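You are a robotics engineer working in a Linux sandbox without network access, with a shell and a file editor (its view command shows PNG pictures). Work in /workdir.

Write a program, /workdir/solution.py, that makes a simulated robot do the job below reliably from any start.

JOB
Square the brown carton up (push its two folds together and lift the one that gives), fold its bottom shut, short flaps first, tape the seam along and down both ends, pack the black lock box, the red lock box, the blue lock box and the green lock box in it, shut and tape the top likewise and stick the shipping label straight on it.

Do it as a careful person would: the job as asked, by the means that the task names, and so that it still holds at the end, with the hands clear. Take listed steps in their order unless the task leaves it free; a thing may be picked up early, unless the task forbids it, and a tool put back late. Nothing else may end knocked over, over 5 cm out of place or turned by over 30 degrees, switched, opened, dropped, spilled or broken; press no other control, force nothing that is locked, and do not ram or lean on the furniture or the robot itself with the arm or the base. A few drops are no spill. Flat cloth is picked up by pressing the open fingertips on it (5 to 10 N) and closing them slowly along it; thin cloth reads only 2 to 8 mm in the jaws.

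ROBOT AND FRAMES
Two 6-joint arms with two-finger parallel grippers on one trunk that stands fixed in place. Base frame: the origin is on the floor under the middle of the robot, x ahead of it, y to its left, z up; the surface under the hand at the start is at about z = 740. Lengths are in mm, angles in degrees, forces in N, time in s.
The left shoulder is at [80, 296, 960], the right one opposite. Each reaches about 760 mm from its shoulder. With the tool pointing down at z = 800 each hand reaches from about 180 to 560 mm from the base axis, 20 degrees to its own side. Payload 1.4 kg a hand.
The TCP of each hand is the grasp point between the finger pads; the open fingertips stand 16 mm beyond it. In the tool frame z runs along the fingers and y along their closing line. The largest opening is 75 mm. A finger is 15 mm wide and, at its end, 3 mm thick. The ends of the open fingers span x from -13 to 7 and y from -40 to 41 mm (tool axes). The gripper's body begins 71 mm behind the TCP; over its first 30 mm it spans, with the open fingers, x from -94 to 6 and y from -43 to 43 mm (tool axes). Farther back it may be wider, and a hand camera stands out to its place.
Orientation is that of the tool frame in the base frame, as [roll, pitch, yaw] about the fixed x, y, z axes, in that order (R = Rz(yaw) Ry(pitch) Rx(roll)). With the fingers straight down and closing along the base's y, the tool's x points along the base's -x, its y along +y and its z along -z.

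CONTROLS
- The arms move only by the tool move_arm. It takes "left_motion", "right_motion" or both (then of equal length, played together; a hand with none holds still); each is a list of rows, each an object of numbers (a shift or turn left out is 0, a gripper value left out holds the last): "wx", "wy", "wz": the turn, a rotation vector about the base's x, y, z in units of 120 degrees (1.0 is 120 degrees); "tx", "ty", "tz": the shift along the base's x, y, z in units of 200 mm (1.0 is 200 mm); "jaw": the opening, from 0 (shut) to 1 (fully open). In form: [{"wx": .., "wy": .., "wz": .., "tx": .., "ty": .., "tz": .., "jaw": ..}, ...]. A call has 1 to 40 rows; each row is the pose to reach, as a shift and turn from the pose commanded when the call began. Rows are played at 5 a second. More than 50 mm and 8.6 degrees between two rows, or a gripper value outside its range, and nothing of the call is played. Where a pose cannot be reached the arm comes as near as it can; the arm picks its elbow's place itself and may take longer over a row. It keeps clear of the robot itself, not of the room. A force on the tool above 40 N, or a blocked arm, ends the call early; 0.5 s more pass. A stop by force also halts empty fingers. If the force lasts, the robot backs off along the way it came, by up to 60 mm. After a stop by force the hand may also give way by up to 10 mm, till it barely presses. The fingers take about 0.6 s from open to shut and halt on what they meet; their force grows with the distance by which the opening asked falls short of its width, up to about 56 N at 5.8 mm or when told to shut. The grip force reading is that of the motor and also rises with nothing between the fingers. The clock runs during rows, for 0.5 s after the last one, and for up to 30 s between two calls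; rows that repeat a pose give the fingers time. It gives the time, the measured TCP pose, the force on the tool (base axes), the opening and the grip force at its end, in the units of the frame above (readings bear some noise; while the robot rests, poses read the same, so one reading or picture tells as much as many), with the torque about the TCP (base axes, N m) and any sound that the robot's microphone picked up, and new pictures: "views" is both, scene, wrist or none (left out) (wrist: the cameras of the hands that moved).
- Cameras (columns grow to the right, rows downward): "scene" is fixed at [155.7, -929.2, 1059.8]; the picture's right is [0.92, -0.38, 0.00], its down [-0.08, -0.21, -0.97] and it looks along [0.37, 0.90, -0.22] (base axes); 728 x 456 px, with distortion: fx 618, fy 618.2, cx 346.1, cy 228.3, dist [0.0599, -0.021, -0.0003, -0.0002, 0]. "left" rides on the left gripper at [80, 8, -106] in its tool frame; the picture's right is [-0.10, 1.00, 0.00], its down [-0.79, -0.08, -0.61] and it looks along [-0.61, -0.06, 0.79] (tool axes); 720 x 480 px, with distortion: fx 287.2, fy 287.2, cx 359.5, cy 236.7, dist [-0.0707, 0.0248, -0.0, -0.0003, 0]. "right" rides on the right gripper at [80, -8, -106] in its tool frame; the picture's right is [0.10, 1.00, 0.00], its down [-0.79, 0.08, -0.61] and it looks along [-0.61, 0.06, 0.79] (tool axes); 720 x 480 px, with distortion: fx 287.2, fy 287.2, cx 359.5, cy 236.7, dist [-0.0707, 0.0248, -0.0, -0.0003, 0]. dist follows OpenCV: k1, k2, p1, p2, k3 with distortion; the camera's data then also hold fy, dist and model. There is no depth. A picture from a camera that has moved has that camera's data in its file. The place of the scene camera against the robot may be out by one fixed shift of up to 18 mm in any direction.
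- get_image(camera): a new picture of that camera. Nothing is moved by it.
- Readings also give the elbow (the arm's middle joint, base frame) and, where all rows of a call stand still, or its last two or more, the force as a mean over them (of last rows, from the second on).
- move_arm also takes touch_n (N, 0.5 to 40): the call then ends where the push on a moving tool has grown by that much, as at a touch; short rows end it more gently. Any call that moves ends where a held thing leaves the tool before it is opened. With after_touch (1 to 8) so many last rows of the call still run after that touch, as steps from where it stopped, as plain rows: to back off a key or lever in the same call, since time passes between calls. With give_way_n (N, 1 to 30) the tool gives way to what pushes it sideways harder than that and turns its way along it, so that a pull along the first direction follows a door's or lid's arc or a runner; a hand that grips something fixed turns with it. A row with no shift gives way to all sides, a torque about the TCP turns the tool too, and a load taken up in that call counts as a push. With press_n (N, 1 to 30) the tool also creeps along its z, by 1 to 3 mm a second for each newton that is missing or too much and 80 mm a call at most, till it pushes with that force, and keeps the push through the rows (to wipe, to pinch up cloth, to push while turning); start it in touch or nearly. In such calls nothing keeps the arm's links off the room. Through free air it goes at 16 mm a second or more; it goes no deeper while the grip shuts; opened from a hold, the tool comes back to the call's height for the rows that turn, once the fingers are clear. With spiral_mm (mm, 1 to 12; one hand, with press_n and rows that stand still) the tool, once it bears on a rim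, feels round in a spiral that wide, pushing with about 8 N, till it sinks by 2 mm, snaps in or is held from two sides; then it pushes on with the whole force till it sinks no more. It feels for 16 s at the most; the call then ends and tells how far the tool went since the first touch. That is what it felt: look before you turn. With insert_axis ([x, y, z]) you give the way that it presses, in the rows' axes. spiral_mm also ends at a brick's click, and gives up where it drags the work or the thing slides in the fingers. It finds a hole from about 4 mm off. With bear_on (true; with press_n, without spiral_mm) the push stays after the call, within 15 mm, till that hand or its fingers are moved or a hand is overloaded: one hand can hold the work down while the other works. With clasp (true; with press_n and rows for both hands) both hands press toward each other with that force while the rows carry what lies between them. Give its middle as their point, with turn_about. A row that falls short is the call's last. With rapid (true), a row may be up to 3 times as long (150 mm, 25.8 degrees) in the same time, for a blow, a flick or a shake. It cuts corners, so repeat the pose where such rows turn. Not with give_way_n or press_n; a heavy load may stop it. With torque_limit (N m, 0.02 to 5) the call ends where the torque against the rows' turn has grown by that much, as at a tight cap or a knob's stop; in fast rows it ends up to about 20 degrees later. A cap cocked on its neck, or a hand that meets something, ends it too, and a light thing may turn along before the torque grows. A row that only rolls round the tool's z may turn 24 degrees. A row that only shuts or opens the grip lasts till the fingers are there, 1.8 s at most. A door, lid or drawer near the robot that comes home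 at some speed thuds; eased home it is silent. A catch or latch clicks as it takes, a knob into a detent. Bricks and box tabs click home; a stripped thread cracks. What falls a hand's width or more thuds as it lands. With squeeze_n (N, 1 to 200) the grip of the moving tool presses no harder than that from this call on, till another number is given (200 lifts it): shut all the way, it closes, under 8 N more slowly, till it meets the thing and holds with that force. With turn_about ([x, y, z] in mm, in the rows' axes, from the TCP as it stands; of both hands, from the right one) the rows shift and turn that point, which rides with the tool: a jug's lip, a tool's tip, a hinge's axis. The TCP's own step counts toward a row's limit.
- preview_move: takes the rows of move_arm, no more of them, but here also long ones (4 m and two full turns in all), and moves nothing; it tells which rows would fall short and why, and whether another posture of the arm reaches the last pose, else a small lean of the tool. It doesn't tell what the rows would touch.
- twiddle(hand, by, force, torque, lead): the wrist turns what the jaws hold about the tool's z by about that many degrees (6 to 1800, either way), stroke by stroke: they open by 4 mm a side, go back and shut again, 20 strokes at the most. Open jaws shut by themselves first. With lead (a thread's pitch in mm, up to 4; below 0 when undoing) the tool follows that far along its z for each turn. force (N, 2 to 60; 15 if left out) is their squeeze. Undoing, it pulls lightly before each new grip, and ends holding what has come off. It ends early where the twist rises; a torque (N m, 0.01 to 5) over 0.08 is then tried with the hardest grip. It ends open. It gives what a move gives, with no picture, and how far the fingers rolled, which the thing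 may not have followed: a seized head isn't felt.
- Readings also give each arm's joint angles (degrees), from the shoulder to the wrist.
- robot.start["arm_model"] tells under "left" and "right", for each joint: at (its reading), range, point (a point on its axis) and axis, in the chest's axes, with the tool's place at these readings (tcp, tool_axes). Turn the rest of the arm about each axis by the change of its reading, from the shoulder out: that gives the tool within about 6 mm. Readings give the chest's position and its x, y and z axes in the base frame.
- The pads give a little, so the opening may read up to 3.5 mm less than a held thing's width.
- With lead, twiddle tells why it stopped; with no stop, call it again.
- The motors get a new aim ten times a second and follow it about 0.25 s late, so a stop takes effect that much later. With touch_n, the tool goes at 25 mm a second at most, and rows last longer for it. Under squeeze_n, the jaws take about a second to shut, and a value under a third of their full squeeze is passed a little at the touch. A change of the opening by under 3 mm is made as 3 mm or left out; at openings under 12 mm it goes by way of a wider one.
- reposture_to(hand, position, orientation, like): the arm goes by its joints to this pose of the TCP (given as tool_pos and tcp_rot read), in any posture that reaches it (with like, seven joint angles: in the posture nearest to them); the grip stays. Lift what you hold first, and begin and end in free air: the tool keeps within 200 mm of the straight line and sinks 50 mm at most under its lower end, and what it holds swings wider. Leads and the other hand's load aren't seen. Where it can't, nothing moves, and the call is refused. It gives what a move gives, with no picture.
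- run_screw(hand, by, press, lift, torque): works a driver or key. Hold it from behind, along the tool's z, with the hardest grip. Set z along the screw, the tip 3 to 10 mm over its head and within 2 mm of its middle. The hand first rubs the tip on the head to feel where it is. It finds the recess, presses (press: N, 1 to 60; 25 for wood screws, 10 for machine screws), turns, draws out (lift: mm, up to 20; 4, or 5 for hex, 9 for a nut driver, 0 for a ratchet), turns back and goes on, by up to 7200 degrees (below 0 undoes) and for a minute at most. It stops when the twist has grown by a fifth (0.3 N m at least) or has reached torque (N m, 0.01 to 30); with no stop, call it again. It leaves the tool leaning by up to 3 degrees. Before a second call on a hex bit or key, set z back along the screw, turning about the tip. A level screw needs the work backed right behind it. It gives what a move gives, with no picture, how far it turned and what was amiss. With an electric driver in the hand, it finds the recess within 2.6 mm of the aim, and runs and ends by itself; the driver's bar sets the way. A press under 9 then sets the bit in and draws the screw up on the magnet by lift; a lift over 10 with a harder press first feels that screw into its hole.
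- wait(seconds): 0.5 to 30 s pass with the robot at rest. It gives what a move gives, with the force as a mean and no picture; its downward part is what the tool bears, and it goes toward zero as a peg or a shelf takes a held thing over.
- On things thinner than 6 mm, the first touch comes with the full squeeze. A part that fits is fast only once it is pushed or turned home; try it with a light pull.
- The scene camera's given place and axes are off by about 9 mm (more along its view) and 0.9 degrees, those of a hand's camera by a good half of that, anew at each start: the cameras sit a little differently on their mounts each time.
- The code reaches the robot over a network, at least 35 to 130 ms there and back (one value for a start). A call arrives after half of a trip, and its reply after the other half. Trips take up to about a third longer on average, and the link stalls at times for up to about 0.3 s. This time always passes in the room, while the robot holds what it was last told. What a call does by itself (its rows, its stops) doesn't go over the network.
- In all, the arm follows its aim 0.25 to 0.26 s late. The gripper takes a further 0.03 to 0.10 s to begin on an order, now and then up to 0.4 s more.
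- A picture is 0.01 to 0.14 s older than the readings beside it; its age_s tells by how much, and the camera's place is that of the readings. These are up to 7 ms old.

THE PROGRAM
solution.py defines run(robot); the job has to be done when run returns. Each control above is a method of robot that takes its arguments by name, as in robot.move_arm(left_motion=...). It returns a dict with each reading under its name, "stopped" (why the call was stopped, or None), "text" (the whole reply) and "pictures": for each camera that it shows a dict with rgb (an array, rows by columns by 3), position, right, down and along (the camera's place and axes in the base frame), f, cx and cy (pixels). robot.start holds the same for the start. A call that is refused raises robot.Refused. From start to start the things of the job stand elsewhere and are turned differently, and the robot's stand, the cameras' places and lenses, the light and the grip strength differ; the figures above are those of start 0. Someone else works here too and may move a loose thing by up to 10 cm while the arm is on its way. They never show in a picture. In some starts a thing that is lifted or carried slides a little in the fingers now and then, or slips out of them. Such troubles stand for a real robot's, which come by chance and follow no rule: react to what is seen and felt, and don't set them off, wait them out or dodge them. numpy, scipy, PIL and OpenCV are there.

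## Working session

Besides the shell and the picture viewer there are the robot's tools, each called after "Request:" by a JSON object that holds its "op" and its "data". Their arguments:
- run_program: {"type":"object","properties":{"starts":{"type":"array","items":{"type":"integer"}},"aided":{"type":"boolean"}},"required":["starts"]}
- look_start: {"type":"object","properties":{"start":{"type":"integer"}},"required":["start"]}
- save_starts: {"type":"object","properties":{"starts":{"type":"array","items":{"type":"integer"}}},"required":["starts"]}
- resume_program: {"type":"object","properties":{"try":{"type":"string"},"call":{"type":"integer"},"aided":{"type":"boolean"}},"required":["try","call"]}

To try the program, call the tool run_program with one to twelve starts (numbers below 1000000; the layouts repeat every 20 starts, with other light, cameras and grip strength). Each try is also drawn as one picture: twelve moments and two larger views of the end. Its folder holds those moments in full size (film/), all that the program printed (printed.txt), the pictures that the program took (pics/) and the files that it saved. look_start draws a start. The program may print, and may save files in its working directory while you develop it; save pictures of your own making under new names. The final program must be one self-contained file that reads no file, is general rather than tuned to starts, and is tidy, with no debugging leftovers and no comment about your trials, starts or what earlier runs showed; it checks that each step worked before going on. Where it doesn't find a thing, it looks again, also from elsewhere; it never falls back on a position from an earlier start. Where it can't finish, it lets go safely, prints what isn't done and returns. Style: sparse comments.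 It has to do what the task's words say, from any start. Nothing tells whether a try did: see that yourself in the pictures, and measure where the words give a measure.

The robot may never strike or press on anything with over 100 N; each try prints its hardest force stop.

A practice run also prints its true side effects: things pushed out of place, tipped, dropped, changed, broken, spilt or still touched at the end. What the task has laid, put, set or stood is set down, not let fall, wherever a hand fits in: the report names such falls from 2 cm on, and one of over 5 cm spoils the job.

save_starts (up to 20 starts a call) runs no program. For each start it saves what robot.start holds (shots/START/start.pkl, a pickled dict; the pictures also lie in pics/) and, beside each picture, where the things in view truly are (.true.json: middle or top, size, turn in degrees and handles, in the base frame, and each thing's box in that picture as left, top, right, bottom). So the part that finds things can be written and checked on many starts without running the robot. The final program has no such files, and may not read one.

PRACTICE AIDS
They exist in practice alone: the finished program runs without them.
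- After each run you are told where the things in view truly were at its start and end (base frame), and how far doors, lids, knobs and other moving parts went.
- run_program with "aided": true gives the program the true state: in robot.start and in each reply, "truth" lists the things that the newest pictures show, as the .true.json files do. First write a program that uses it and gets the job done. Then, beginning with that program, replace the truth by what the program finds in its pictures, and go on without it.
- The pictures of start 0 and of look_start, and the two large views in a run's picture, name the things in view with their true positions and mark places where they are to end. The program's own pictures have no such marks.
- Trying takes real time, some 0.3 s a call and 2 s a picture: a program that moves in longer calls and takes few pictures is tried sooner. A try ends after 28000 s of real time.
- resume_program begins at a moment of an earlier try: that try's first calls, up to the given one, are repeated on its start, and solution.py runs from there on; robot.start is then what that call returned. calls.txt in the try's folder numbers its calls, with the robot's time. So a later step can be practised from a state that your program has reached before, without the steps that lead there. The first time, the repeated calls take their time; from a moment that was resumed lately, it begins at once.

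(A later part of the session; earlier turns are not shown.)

View /workdir/v/m.png

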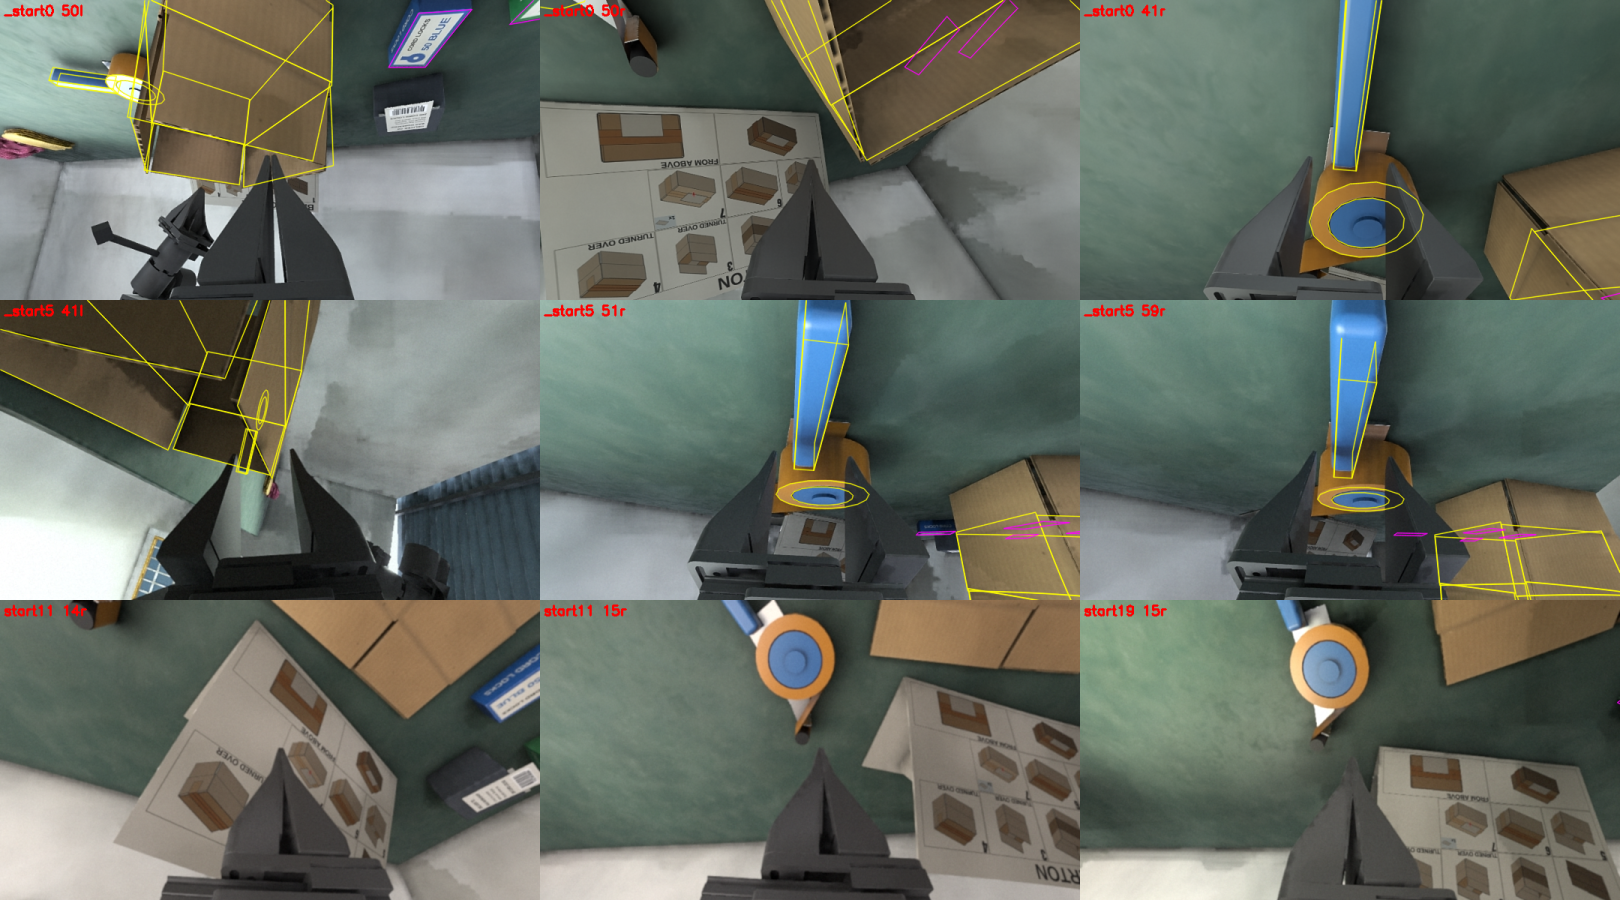

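```bash
cd /workdir/dev; wc -l *.py *.sh; cat build.sh; cat core.py
```

```text
   140 boxes.py
    28 bx.py
    30 camerr.py
    11 chk.py
    17 chk2.py
   191 core.py
   166 core_old.py
    42 dry.py
    18 e1.py
    12 e10.py
    29 e11.py
    28 e12.py
    11 e13.py
    24 e14.py
    18 e15.py
    21 e16.py
    18 e17.py
    22 e18.py
    32 e19.py
    26 e2.py
    15 e20.py
    25 e21.py
    23 e22.py
    15 e23.py
    13 e24.py
    25 e25.py
    32 e26.py
    21 e27.py
    25 e28.py
    15 e29.py
    19 e3.py
    13 e30.py
    12 e31.py
    17 e32.py
    16 e33.py
    25 e4.py
    14 e40.py
    19 e41.py
    19 e5.py
    36 e6.py
    19 e7.py
    27 e8.py
    24 e9.py
    26 e_cal.py
     5 ed.py
   215 find.py
    55 fit1.py
   171 fold.py
   160 fold_old.py
    18 fr.py
   157 gun.py
   180 job.py
    34 job_clasp_old.py
    19 kin0.py
    15 kp.py
    24 lay.py
     9 lg.py
    83 lib.py
    21 mont.py
   276 motion.py
   167 motion_old.py
    18 ov.py
   113 pack.py
    11 pick_cal.py
    13 pv.py
    27 pv2.py
    28 pv3.py
    15 r1.py
    22 r2.py
    22 r3.py
     9 r4.py
    10 r5.py
    23 r6.py
    24 r7.py
   170 rig.py
   170 rig0.py
    36 scan.py
    84 sfm.py
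   197 sight.py
    50 space.py
    23 t_ik.py
    14 t_sp.py
    22 t_sp2.py
     9 t_sv.py
   214 vision.py
     2 build.sh
     5 dr.sh
     4 last.sh
     4 o.sh
     4 s.sh
  4331 total
#!/bin/bash
cd /workdir/dev; cat core.py vision.py sight.py space.py motion.py find.py boxes.py job.py gun.py fold.py pack.py rig.py "$@" > ../solution.py; python3 -m py_compile ../solution.py
from functools import cached_property

import numpy as np
import cv2
from scipy.optimize import least_squares
from scipy.spatial.transform import Rotation

HANDS = ('left', 'right')
X, Y, Z = np.eye(3)
norm = np.linalg.norm


def unit(v):
    return np.asarray(v, float) / norm(v, axis=-1, keepdims=True)


def turn(axis, deg=None):
    v = np.asarray(axis, float) if deg is None else unit(axis) * np.asarray(deg, float)[..., None]
    return Rotation.from_rotvec(v.reshape(-1, 3), degrees=True).as_matrix().reshape(v.shape + (3,))


def rotvec(R):
    return Rotation.from_matrix(R.reshape(-1, 3, 3)).as_rotvec(degrees=True).reshape(R.shape[:-1])


def pose(p=(0, 0, 0), R=np.eye(3)):
    p = np.asarray(p, float)
    T = np.zeros(np.broadcast_shapes(p.shape[:-1], R.shape[:-2]) + (4, 4))
    T[..., :3, :3], T[..., :3, 3], T[..., 3, 3] = R, p, 1
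    return T


def inv(T):
    R = T[..., :3, :3].swapaxes(-1, -2)
    return pose(-(R @ T[..., :3, 3:])[..., 0], R)


def apply(T, pts):
    pts = np.asarray(pts, float)
    if T.ndim == 2:
        return pts @ T[:3, :3].T + T[:3, 3]
    return (T[..., :3, :3] @ pts[..., None])[..., 0] + T[..., :3, 3]


def shifted(T, d):
    return pose(T[..., :3, 3] + d, T[..., :3, :3])


def blend(A, B, a):
    a = np.asarray(a, float)[..., None]
    return pose(A[:3, 3] * (1 - a) + B[:3, 3] * a, turn(a * rotvec(B[:3, :3] @ A[:3, :3].T)) @ A[:3, :3])


def apart(A, B):
    cos = ((A[..., :3, :3] * B[..., :3, :3]).sum((-1, -2)) - 1) / 2
    return norm(A[..., :3, 3] - B[..., :3, 3], axis=-1), np.degrees(np.arccos(np.clip(cos, -1, 1)))


def axes(z, x=None, y=None):
    z = unit(z)
    if x is not None:
        y = np.cross(z, x)
    x = unit(np.cross(y, z))
    return np.c_[x, np.cross(z, x), z]


def heading(deg):
    return np.array([np.cos(np.radians(deg)), np.sin(np.radians(deg)), 0.])


def bearing(v):
    return np.degrees(np.arctan2(v[1], v[0]))


def wrap(deg, period=360.):
    return (deg + period / 2) % period - period / 2


def combinations(*values):
    return [a.ravel() for a in np.meshgrid(*values, indexing='ij')]


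DOWN = axes(-Z, x=-X)
LOW = np.array([-148., -88, 2, -88, 2, -118])
HIGH = np.array([173., 118, 175, 88, 178, 118])
SIDE = {'left': 1., 'right': -1.}
WRIST_TO_TCP = np.array([44., 0., 166.3])


def hinge(p, k, deg):
    T = np.zeros(np.shape(deg) + (4, 4))
    i, j = (k + 1) % 3, (k + 2) % 3
    T[..., i, i] = T[..., j, j] = np.cos(np.radians(deg))
    T[..., j, i] = np.sin(np.radians(deg))
    T[..., i, j] = -T[..., j, i]
    T[..., k, k], T[..., :3, 3], T[..., 3, 3] = 1, p, 1
    return T


FLANGE = pose(R=turn(Y, 90)) @ pose(WRIST_TO_TCP)


def chain(hand, q):
    """The frames of an arm's six links and of its tool."""
    s, q = SIDE[hand], np.moveaxis(q, -1, 0)
    out = [hinge([60, 300 * s, 960], 2, -s * q[0])]
    for joint in (([20, 0, 0], 1, q[1]), ([0, 0, 264], 1, q[2] - 90), ([245, 0, 60], 1, q[3]),
                  ([74, 0, 0], 2, s * (q[4] - 90)), ([0, 0, 0], 0, -s * q[5])):
        out.append(out[-1] @ hinge(*joint))
    return out + [out[-1] @ FLANGE]


def fk(hand, q):
    return chain(hand, q)[-1]


def ik(hand, T):
    """Joint angles for a tool pose, and by how much (mm) the arm could still stretch."""
    s = SIDE[hand]
    x, y, z = np.moveaxis(apply(T, -WRIST_TO_TCP) - [60, 300 * s, 960], -1, 0)
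    yaw = np.arctan2(y, x)
    L = hinge(0, 2, -np.degrees(yaw)) @ T
    side = np.arcsin(np.clip(L[..., 1, 2], -1, 1))
    pitch = np.arctan2(-L[..., 2, 2], L[..., 0, 2])
    roll = np.arctan2(L[..., 1, 0], L[..., 1, 1])
    r, z = np.hypot(x, y) - 20 - 74 * np.cos(pitch), z + 74 * np.sin(pitch)
    d, fore = np.hypot(r, z), np.hypot(245, 60)
    spare = 264 + fore - d
    d = np.clip(d, 20, 264 + fore)
    q1 = np.arctan2(r, z) - np.arccos(np.clip((264 ** 2 + d * d - fore ** 2) / (528 * d), -1, 1))
    q2 = np.arccos(np.clip((d * d - 264 ** 2 - fore ** 2) / (528 * fore), -1, 1)) + np.arctan2(60, 245)
    q = np.degrees(np.stack([-s * yaw, q1, q2, wrap(pitch - q1 - q2 + np.pi / 2, 2 * np.pi), np.pi / 2 + s * side, -s * roll], -1))
    return q, spare


LINK_MASSES = ((1, [0, 0, 132], 1.47), (2, [122, 0, 50], .98), (3, [50, 0, 20], .47), (4, [20, 0, 0], .4),
               (5, [90, 0, 0], .5), (6, [80, 0, -106], .08))


def joint_axes(hand, frames):
    s = SIDE[hand]
    local = (-s * Z, Y, Y, Y, s * Z, -s * X)
    return np.stack([T[..., :3, :3] @ a for T, a in zip(frames, local)], -2), np.stack([T[..., :3, 3] for T in frames[:6]], -2)


def weight_torques(hand, q, load=None):
    frames = chain(hand, q)
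    A, O = joint_axes(hand, frames)
    tau = 0
    for link, centre, mass in LINK_MASSES + ((load,) if load else ()):
        r = apply(frames[link], centre)[..., None, :] - O
        tau = tau + 9.81e-3 * mass * (A[..., 1] * r[..., 0] - A[..., 0] * r[..., 1]) * (np.arange(6) <= link)
    return tau


class ArmModel:
    """Maps motor readings to true poses: joint offsets (6), camera mount (6), joint give per N m (6), base (6)."""
    MEAN = np.array([0.] * 12 + [0, .05, .05, .5, .9, 1.] + [0, -.9, 0, 0, 0, 0])
    SPREAD = np.array([3, 2, 2, 4, 3, 6] + [.5] * 3 + [3.5] * 3 + [1e-3, .04, .08, .3, .4, .3] + [.5, .5, 1e-3] + [30.] * 3)

    def __init__(self, hand):
        self.hand = hand
        self.par = self.MEAN.copy()
        self.load = None

    def base(self):
        foot = pose([60, 300 * SIDE[self.hand], 960])
        return foot @ pose(self.par[21:], turn(self.par[18:21])) @ inv(foot)

    def error(self, q):
        return self.par[:6] + self.par[12:18] * weight_torques(self.hand, q, self.load)

    def placed(self, q):
        return self.base() @ fk(self.hand, q + self.error(q))

    def true(self, read):
        return self.placed(ik(self.hand, read)[0])

    def joints(self, true):
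        q = ik(self.hand, inv(self.base()) @ true)[0]
        return q - self.error(q - self.par[:6])

    def room(self, true):
        """Degrees left to the nearest joint limit; negative where the pose is out of reach."""
        q, spare = ik(self.hand, inv(self.base()) @ true)
        q = q - self.par[:6]
        return np.min([(q - LOW).min(-1), (HIGH - q).min(-1), np.where(spare < 0, spare - 8, 99), q[..., 2] - 22], 0)

    def camera(self, read, told):
        mount = inv(read) @ told
        return self.true(read) @ mount @ pose(self.par[9:12], turn(self.par[6:9]))
```

```bash
cd /workdir/dev; cat space.py motion.py
```

```text
def finger_balls(width):
    rows = ((14, 2, 4.5, -4), (7, 2.5, 4, -11), (0, 3, 3.5, -17), (-10, 4.5, 2, -26), (-21, 6, .5, -35), (-39, 10, -3, -58), (-56, 12, -5, -88))
    return np.array([[x, s * (width / 2 + r), z, r] for z, r, a, b in rows for x in np.linspace(a, b, int((a - b) / (r + 9)) + 2) for s in (1, -1)])


def hand_balls(hand, width):
    """Spheres (x, y, z, radius) that cover the gripper and its camera, in the tool frame."""
    rail = [[x, y, -76, 11] for x in np.linspace(-84, -4, 5) for y in (-33, -11, 11, 33)]
    motor = [[-44, 0, z, 30] for z in (-112, -138, -166)] + [[-84, 0, -96, 14]]
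    camera = [[x, 4 * SIDE[hand], -118, 7] for x in (-5, 15, 35, 55)] + [[88, 8 * SIDE[hand], -116, 21]]
    return np.r_[finger_balls(width), rail, motor, camera]


LINK_BALLS = ((1, [[0, 0, z, 42] for z in (70, 135, 200, 264)]), (2, [[x, 0, 63, 41] for x in (50, 100, 150, 200, 240)]),
              (3, [[0, 0, 0, 42], [30, 0, 35, 39], [58, 0, 63, 39], [74, 0, 35, 30], [74, 0, 75, 30]]))


def balls(hand, T, on_tool):
    frames = chain(hand, ik(hand, T)[0])[:6] + [T]
    parts = [(frames[link][..., None, :, :], np.array(b, float)) for link, b in LINK_BALLS + ((6, on_tool),)]
    return np.concatenate([apply(F, b[:, :3]) for F, b in parts], -2), np.concatenate([b[:, 3] for F, b in parts])


def guarded(P, r):
    """The robot's own guard takes the links to be thicker than they are."""
    return P, r + 18 * (np.arange(len(r)) < 14)


def block(T, lo, hi):
    lo, hi = np.array(lo, float), np.array(hi, float)
    return T @ pose((lo + hi) / 2), (hi - lo) / 2


def block_gap(P, r, frame, half):
    d = np.abs(apply(inv(frame), P)) - half
    return (norm(np.maximum(d, 0), axis=-1) + np.minimum(d.max(-1), 0) - r).min(-1)


def ball_gap(P, r, Q, s):
    d = (P * P).sum(-1)[..., None] + (Q * Q).sum(-1)[..., None, :] - 2 * P @ Q.swapaxes(-1, -2)
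    return (np.sqrt(np.maximum(d, 0)) - r[:, None] - s).min((-1, -2))


FURNITURE = {'table': block(pose(), [-500, -1500, 0], [1500, 1500, TABLE]),
             'platform': block(pose(), [-200, -420, 0], [163, 420, 912]),
             'trunk': block(pose(), [-200, -200, 900], [30, 200, 1500]),
             'left foot': block(pose([60, 300, 900]), [-55, -55, 0], [55, 55, 100]),
             'right foot': block(pose([60, -300, 900]), [-55, -55, 0], [55, 55, 100])}


STIFFNESS = np.array([80., 80, 80, 10, 10, 10])
STICTION = np.array([.25, .7, .6, .65, .6, .45])
TIP = np.array([-1.5, 0, 16.5])


class Failed(Exception):
    pass


class Stopped(Failed):
    pass


def facing(yaw=0, tilt=0, side=0, roll=0):
    """Tool axes: fingers down, tilted forward, swung to the left, rolled, and all that turned about the vertical."""
    return turn(Z, yaw) @ turn(X, side) @ turn(-Y, tilt) @ DOWN @ turn(Z, roll)


def tip_at(p, R, point=TIP):
    return pose(p, R) @ pose(-np.asarray(point, float))


class Arm(ArmModel):
    """An arm's wanted joints, with the leads that make up for joint friction and for the force to be exerted."""

    def __init__(self, hand, read):
        super().__init__(hand)
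        self.read = self.aim = read
        self.q = ik(hand, read)[0]
        self.lead, self.push, self.point = np.zeros(6), np.zeros(3), TIP
        self.width, self.held = 75., np.zeros((0, 4))

    @property
    def now(self):
        q = ik(self.hand, self.read)[0]
        return self.placed(q - self.par[12:18] * (self.lever(q) @ self.push))

    @property
    def goal(self):
        return self.placed(self.q)

    @property
    def tip(self):
        return apply(self.now, self.point)

    def balls(self, T, width=None):
        return balls(self.hand, T, np.r_[hand_balls(self.hand, self.width if width is None else width), self.held])

    def lever(self, q):
        frames = chain(self.hand, q)
        A, O = joint_axes(self.hand, frames)
        return np.cross(A, apply(frames[6], self.point) - O) / 1000

    def borne(self, q):
        return weight_torques(self.hand, q) - weight_torques(self.hand, q, self.load) if self.load else 0

    def step(self, q, push):
        self.lead = np.clip(self.lead + 2 * (q - self.q), -.8 * STICTION, .8 * STICTION)
        self.q, self.push = q, push
        torque = self.lever(q) @ push
        ahead = np.degrees((torque + self.borne(q)) / STIFFNESS) + self.par[12:18] * torque
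        return fk(self.hand, np.clip(q + self.lead + ahead, LOW, HIGH))

    def exerted(self):
        """The force on the surroundings, from how far the joints trail their aim."""
        q = ik(self.hand, self.read)[0]
        torque = STIFFNESS * np.radians(ik(self.hand, self.aim)[0] - q - self.lead) - self.borne(q)
        w = 1 / (STIFFNESS * np.radians(STICTION))
        return np.linalg.lstsq(self.lever(q) * w[:, None], torque * w, rcond=None)[0]

    def rest(self):
        self.aim, self.q = self.read, ik(self.hand, self.read)[0]
        self.lead, self.push = np.zeros(6), np.zeros(3)

    def within_reach(self, T):
        room = self.room(T)
        if room.min() < 0:
            raise Failed(f'the {self.hand} hand cannot reach {T[room.argmin(), :3, 3].round()}')
        return self.joints(T)


class Body:
    """Both arms, moved in the true base frame."""

    def __init__(self, robot):
        self.robot, self.reply = robot, robot.start
        self.arms = {h: Arm(h, self.reading(h)) for h in HANDS}
        self.left, self.right = self.arms['left'], self.arms['right']
        self.blocks = dict(FURNITURE)

    def reading(self, h):
        return pose(self.reply[h + '_tool_pos'], Rotation.from_euler('xyz', self.reply[h + '_tcp_rot'], degrees=True).as_matrix())

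    def take(self, reply):
        self.reply = reply
        for h, arm in self.arms.items():
            arm.read, arm.width = self.reading(h), reply[h + '_gripper_width']

    def view(self, h):
        arm = self.arms[h]
        view = View(self.reply['pictures'][h], h, arm.read, arm.width)
        view.T = arm.camera(view.read, view.told)
        return view

    def other(self, h):
        return self.right if h == 'left' else self.left

    def arm_gap(self, left, right, widths=(None, None)):
        """Room between the arms, both as they truly stand and as the robot's own guard reckons."""
        pairs = list(zip((self.left, self.right), (left, right), widths))
        true = [arm.balls(T, w) for arm, T, w in pairs]
        read = [arm.balls(fk(arm.hand, arm.joints(T)), w) for arm, T, w in pairs]
        return np.minimum(ball_gap(*true[0], *true[1]), ball_gap(*guarded(*read[0]), *guarded(*read[1])) - 10)

    def clearance(self, h, T, skip=(), width=None, alone=False):
        P, r = self.arms[h].balls(T, width)
        gaps = [block_gap(P[..., 4:, :], r[4:], *b) for name, b in self.blocks.items() if not name.startswith(skip)]
        gaps.append(ball_gap(P[..., :4, :], r[:4], P[..., 9:, :], r[9:]) + 10)
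        if not alone:
            gaps.append(ball_gap(*guarded(P, r), *guarded(*self.other(h).balls(self.other(h).goal))) - 15)
        return np.min(gaps, 0)

    def play(self, paths, jaw=None, push=None, hold=0, views=None, **options):
        n = max(len(p) for p in paths.values())
        aims = {}
        for h, path in paths.items():
            arm = self.arms[h]
            before, after = arm.push, np.asarray((push or {}).get(h, arm.push), float)
            aims[h] = [arm.step(path[min(i, len(path) - 1)], before + (after - before) * min(1, (i + 1) / n)) for i in range(n + hold)]
        rows, last = [], {h: self.arms[h].aim for h in paths}
        for i in range(n + hold):
            parts = int(max(max(np.array(apart(last[h], aims[h][i])) / [49, 8.4]) for h in paths)) + 1
            rows += [{h: blend(last[h], aims[h][i], (k + 1) / parts) for h in paths} for k in range(parts)]
            last = rows[-1]
        for k in range(0, len(rows), 40):
            args = dict(options, views=views) if views and k + 40 >= len(rows) else dict(options)
            for h in paths:
                arm, args[h + '_motion'] = self.arms[h], []
                A = arm.aim
                for row in rows[k:k + 40]:
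                    arm.aim = T = row[h]
                    v = np.r_[rotvec(T[:3, :3] @ A[:3, :3].T) / 120, (T[:3, 3] - A[:3, 3]) / 200]
                    args[h + '_motion'].append(dict(zip(('wx', 'wy', 'wz', 'tx', 'ty', 'tz'), map(float, v))))
                    if h in (jaw or {}):
                        args[h + '_motion'][-1]['jaw'] = float(np.clip(jaw[h] / 75, 0, 1))
            self.take(self.robot.move_arm(**args))
            if self.reply['stopped'] or any('out of reach' in key for key in self.reply):
                for h in paths:
                    self.arms[h].rest()
                raise Stopped(self.reply['stopped'] or 'an arm fell short of its aim')

    def go(self, left=None, right=None, speed=150., spin=38., rows=1, **options):
        """Straight moves through the given poses; two hands keep step with each other."""
        given = {h: np.reshape(g, (-1, 4, 4)) for h, g in zip(HANDS, (left, right)) if g is not None}
        goals = {h: np.concatenate([[self.arms[h].goal], g]) for h, g in zip(given, np.broadcast_arrays(*given.values()))}
        steps = [apart(g[:-1], g[1:]) for g in goals.values()]
        times = np.r_[0, np.cumsum(np.max([np.maximum(d / speed, a / spin) for d, a in steps], 0) + 1e-4)]
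        at = np.interp(np.linspace(0, times[-1], max(int(5 * times[-1]) + 1, rows) + 1)[1:], times, np.arange(len(times)))
        index = np.minimum(at.astype(int), len(times) - 2)
        return self.play({h: self.arms[h].within_reach(np.array([blend(g[i], g[i + 1], a - i) for i, a in zip(index, at)]))
                          for h, g in goals.items()}, **options)

    def stay(self, *hands, **options):
        return self.play({h: [self.arms[h].q] for h in hands}, **options)

    def above(self, h, height):
        """The hand's pose raised, and leant as far as its reach demands."""
        arm = self.arms[h]
        out = np.cross(unit((arm.goal[:3, 3] - [60, 300 * SIDE[h], 0]) * [1, 1, 0]), Z)
        T = pose(arm.goal[:3, 3] + height * Z, turn(out, np.arange(0, 31, 3)) @ arm.goal[:3, :3])
        return T[np.argmax(np.minimum(arm.room(T), 3))]

    def between(self, h, a, b, speed=230., spin=40.):
        T = fk(h, np.linspace(a, b, 11))
        d, turned = apart(T[:-1], T[1:])
        return np.linspace(a, b, int(50 * max(d.max() / speed, turned.max() / spin)) + 2)[1:]

    def route(self, h, goal, skip=(), width=None):
        for margin in (22, 12, 5):
            path = self.search(h, goal, skip, width, margin)
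            if path is not None:
                return path
        raise Failed(f'no free way for the {h} hand to {goal[:3, 3].round()}')

    def search(self, h, goal, skip, width, margin):
        """The shortest free way in joint space over at most two out of many random stops."""
        arm, rng = self.arms[h], np.random.default_rng(margin)
        ends = np.array([arm.goal, goal])
        a, b = arm.q, arm.within_reach(ends[1:])[0]
        clear = lambda q: self.clearance(h, arm.placed(q), skip, width)
        need = min(margin, clear(np.array([a, b])).min() - 3)
        if clear(self.between(h, a, b, 80, 20)).min() >= need:
            return self.between(h, a, b)

        def passable(A, B):
            A, B = np.broadcast_arrays(A, B)
            ok = np.ones(len(A), bool)
            for t in (8, 1, 15, 4, 12, 2, 6, 10, 14, 3, 5, 7, 9, 11, 13):
                if ok.any():
                    ok[ok] = clear(A[ok] + (B - A)[ok] * t / 16) >= need
            return ok

        T = blend(*ends, np.clip(rng.uniform(-.6, 1.6, 240), 0, 1))
        shift = rng.uniform(0, 160, (240, 1)) * Z - rng.uniform(0, 70, (240, 1)) * T[:, :3, 2] + rng.normal(0, 35, (240, 3))
        T = pose(T[:, :3, 3] + shift, turn(rng.normal(0, 8, (240, 3))) @ T[:, :3, :3])
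        loose = a + (b - a) * rng.random((120, 1)) + rng.normal(0, 1, (120, 6)) * rng.uniform(5, 35, (120, 1))
        stops = np.r_[arm.joints(T[arm.room(T) > 0]), loose[((loose > LOW + 5) & (loose < HIGH - 8)).all(1) & (loose[:, 2] > 25)]]
        stops = stops[clear(stops) > need]
        A, B = np.r_[[a], stops[passable(a, stops)]], np.r_[[b], stops[passable(b, stops)]]
        far = lambda d: norm(d * [2, 2, 1.5, 1, 1, .7], axis=-1)
        order = np.argsort((far(A - a)[:, None] + far(A[:, None] - B) + far(B - b)).ravel())
        for part in (order[:80], order[80:1600:12], rng.permutation(order)[:200]):
            i, j = np.divmod(part, len(B))
            ok = passable(A[i], B[j])
            for p, q in zip(A[i[ok]], B[j[ok]]):
                legs = [leg for leg in ((a, p), (p, q), (q, b)) if far(leg[0] - leg[1]) > 0]
                if all(clear(self.between(h, *leg, 80, 20)).min() >= need - 2 for leg in legs):
                    return np.concatenate([self.between(h, *leg) for leg in legs])
        return None

    def travel(self, left=None, right=None, skip=(), **options):
        """Free moves round all known things; both hands at once where their ways stay apart."""
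        goals = {h: g for h, g in zip(HANDS, (left, right)) if g is not None}
        widths = {h: max(self.arms[h].width, options.get('jaw', {}).get(h, 0)) for h in goals}
        if len(goals) == 1:
            return self.play({h: self.route(h, g, skip, widths[h]) for h, g in goals.items()}, **options)
        first = max(HANDS, key=lambda h: self.clearance(h, goals[h], skip))
        second, arm = self.other(first).hand, self.arms[first]
        paths, q = {first: self.route(first, goals[first], skip, widths[first])}, arm.q
        try:
            arm.q = paths[first][-1]
            paths[second] = self.route(second, goals[second], skip, widths[second])
        finally:
            arm.q = q
        for delay in range(0, len(paths[first]) + 4, 4):
            both = {first: paths[first], second: np.r_[np.tile(self.arms[second].q, (delay, 1)), paths[second]]}
            rows = np.arange(max(map(len, both.values())))
            gap = self.arm_gap(*[self.arms[h].placed(both[h][np.minimum(rows, len(both[h]) - 1)]) for h in HANDS])
            if gap.min() >= min(25, gap[0], gap[-1]) - 2:
                break
        return self.play(both, **options)

    def park(self, *hands, **options):
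        goals = {h: pose([240, 330 * SIDE[h], 990], facing(0, 15)) for h in hands}
        if options or any(apart(self.arms[h].goal, T)[0] > 5 for h, T in goals.items()):
            self.travel(**goals, **options)

    def ranked(self, h, T, skip=(), width=None, bonus=0., alone=True, most=15, count=200):
        """The tool paths T[i] that are within reach and free, best first, with their scores."""
        room = np.minimum(self.arms[h].room(T).min(1), 15)
        steady = np.abs(np.diff(ik(h, T)[0], axis=1)).max((1, 2), initial=0) < 45
        order = np.argsort(-room - bonus)
        order = order[((room > 2) & steady)[order]]
        found = []
        for k in range(0, min(len(order), 1600), 40):
            i = order[k:k + 40]
            gap = self.clearance(h, T[i], skip, width, alone).min(1)
            found += [(min(r, g / most * 15) + b, j) for j, r, g, b in zip(i, room[i], gap, (bonus + 0 * room)[i]) if g > 0]
            if len(found) >= count:
                break
        return sorted(found, reverse=True)

    def pair(self, paths, ranks, widths=(0, 0)):
        """Of two hands' ranked paths, the best two that keep apart."""
        pairs = sorted(((a + b, i, j) for a, i in ranks['left'] for b, j in ranks['right']), reverse=True)
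        pairs = np.array(pairs[:60] + pairs[60::max(len(pairs) // 240, 1)]).reshape(-1, 3)
        best = (-999, None, None)
        for k in range(0, len(pairs), 20):
            score, i, j = pairs[k:k + 20].T
            i, j = i.astype(int), j.astype(int)
            gap = self.arm_gap(paths['left'][i], paths['right'][j], widths).min(1)
            score = np.where(gap > 4, score + np.minimum(gap, 20), -999)
            best = max(best, (score.max(), i[score.argmax()], j[score.argmax()]), key=lambda b: b[0])
        return best
```

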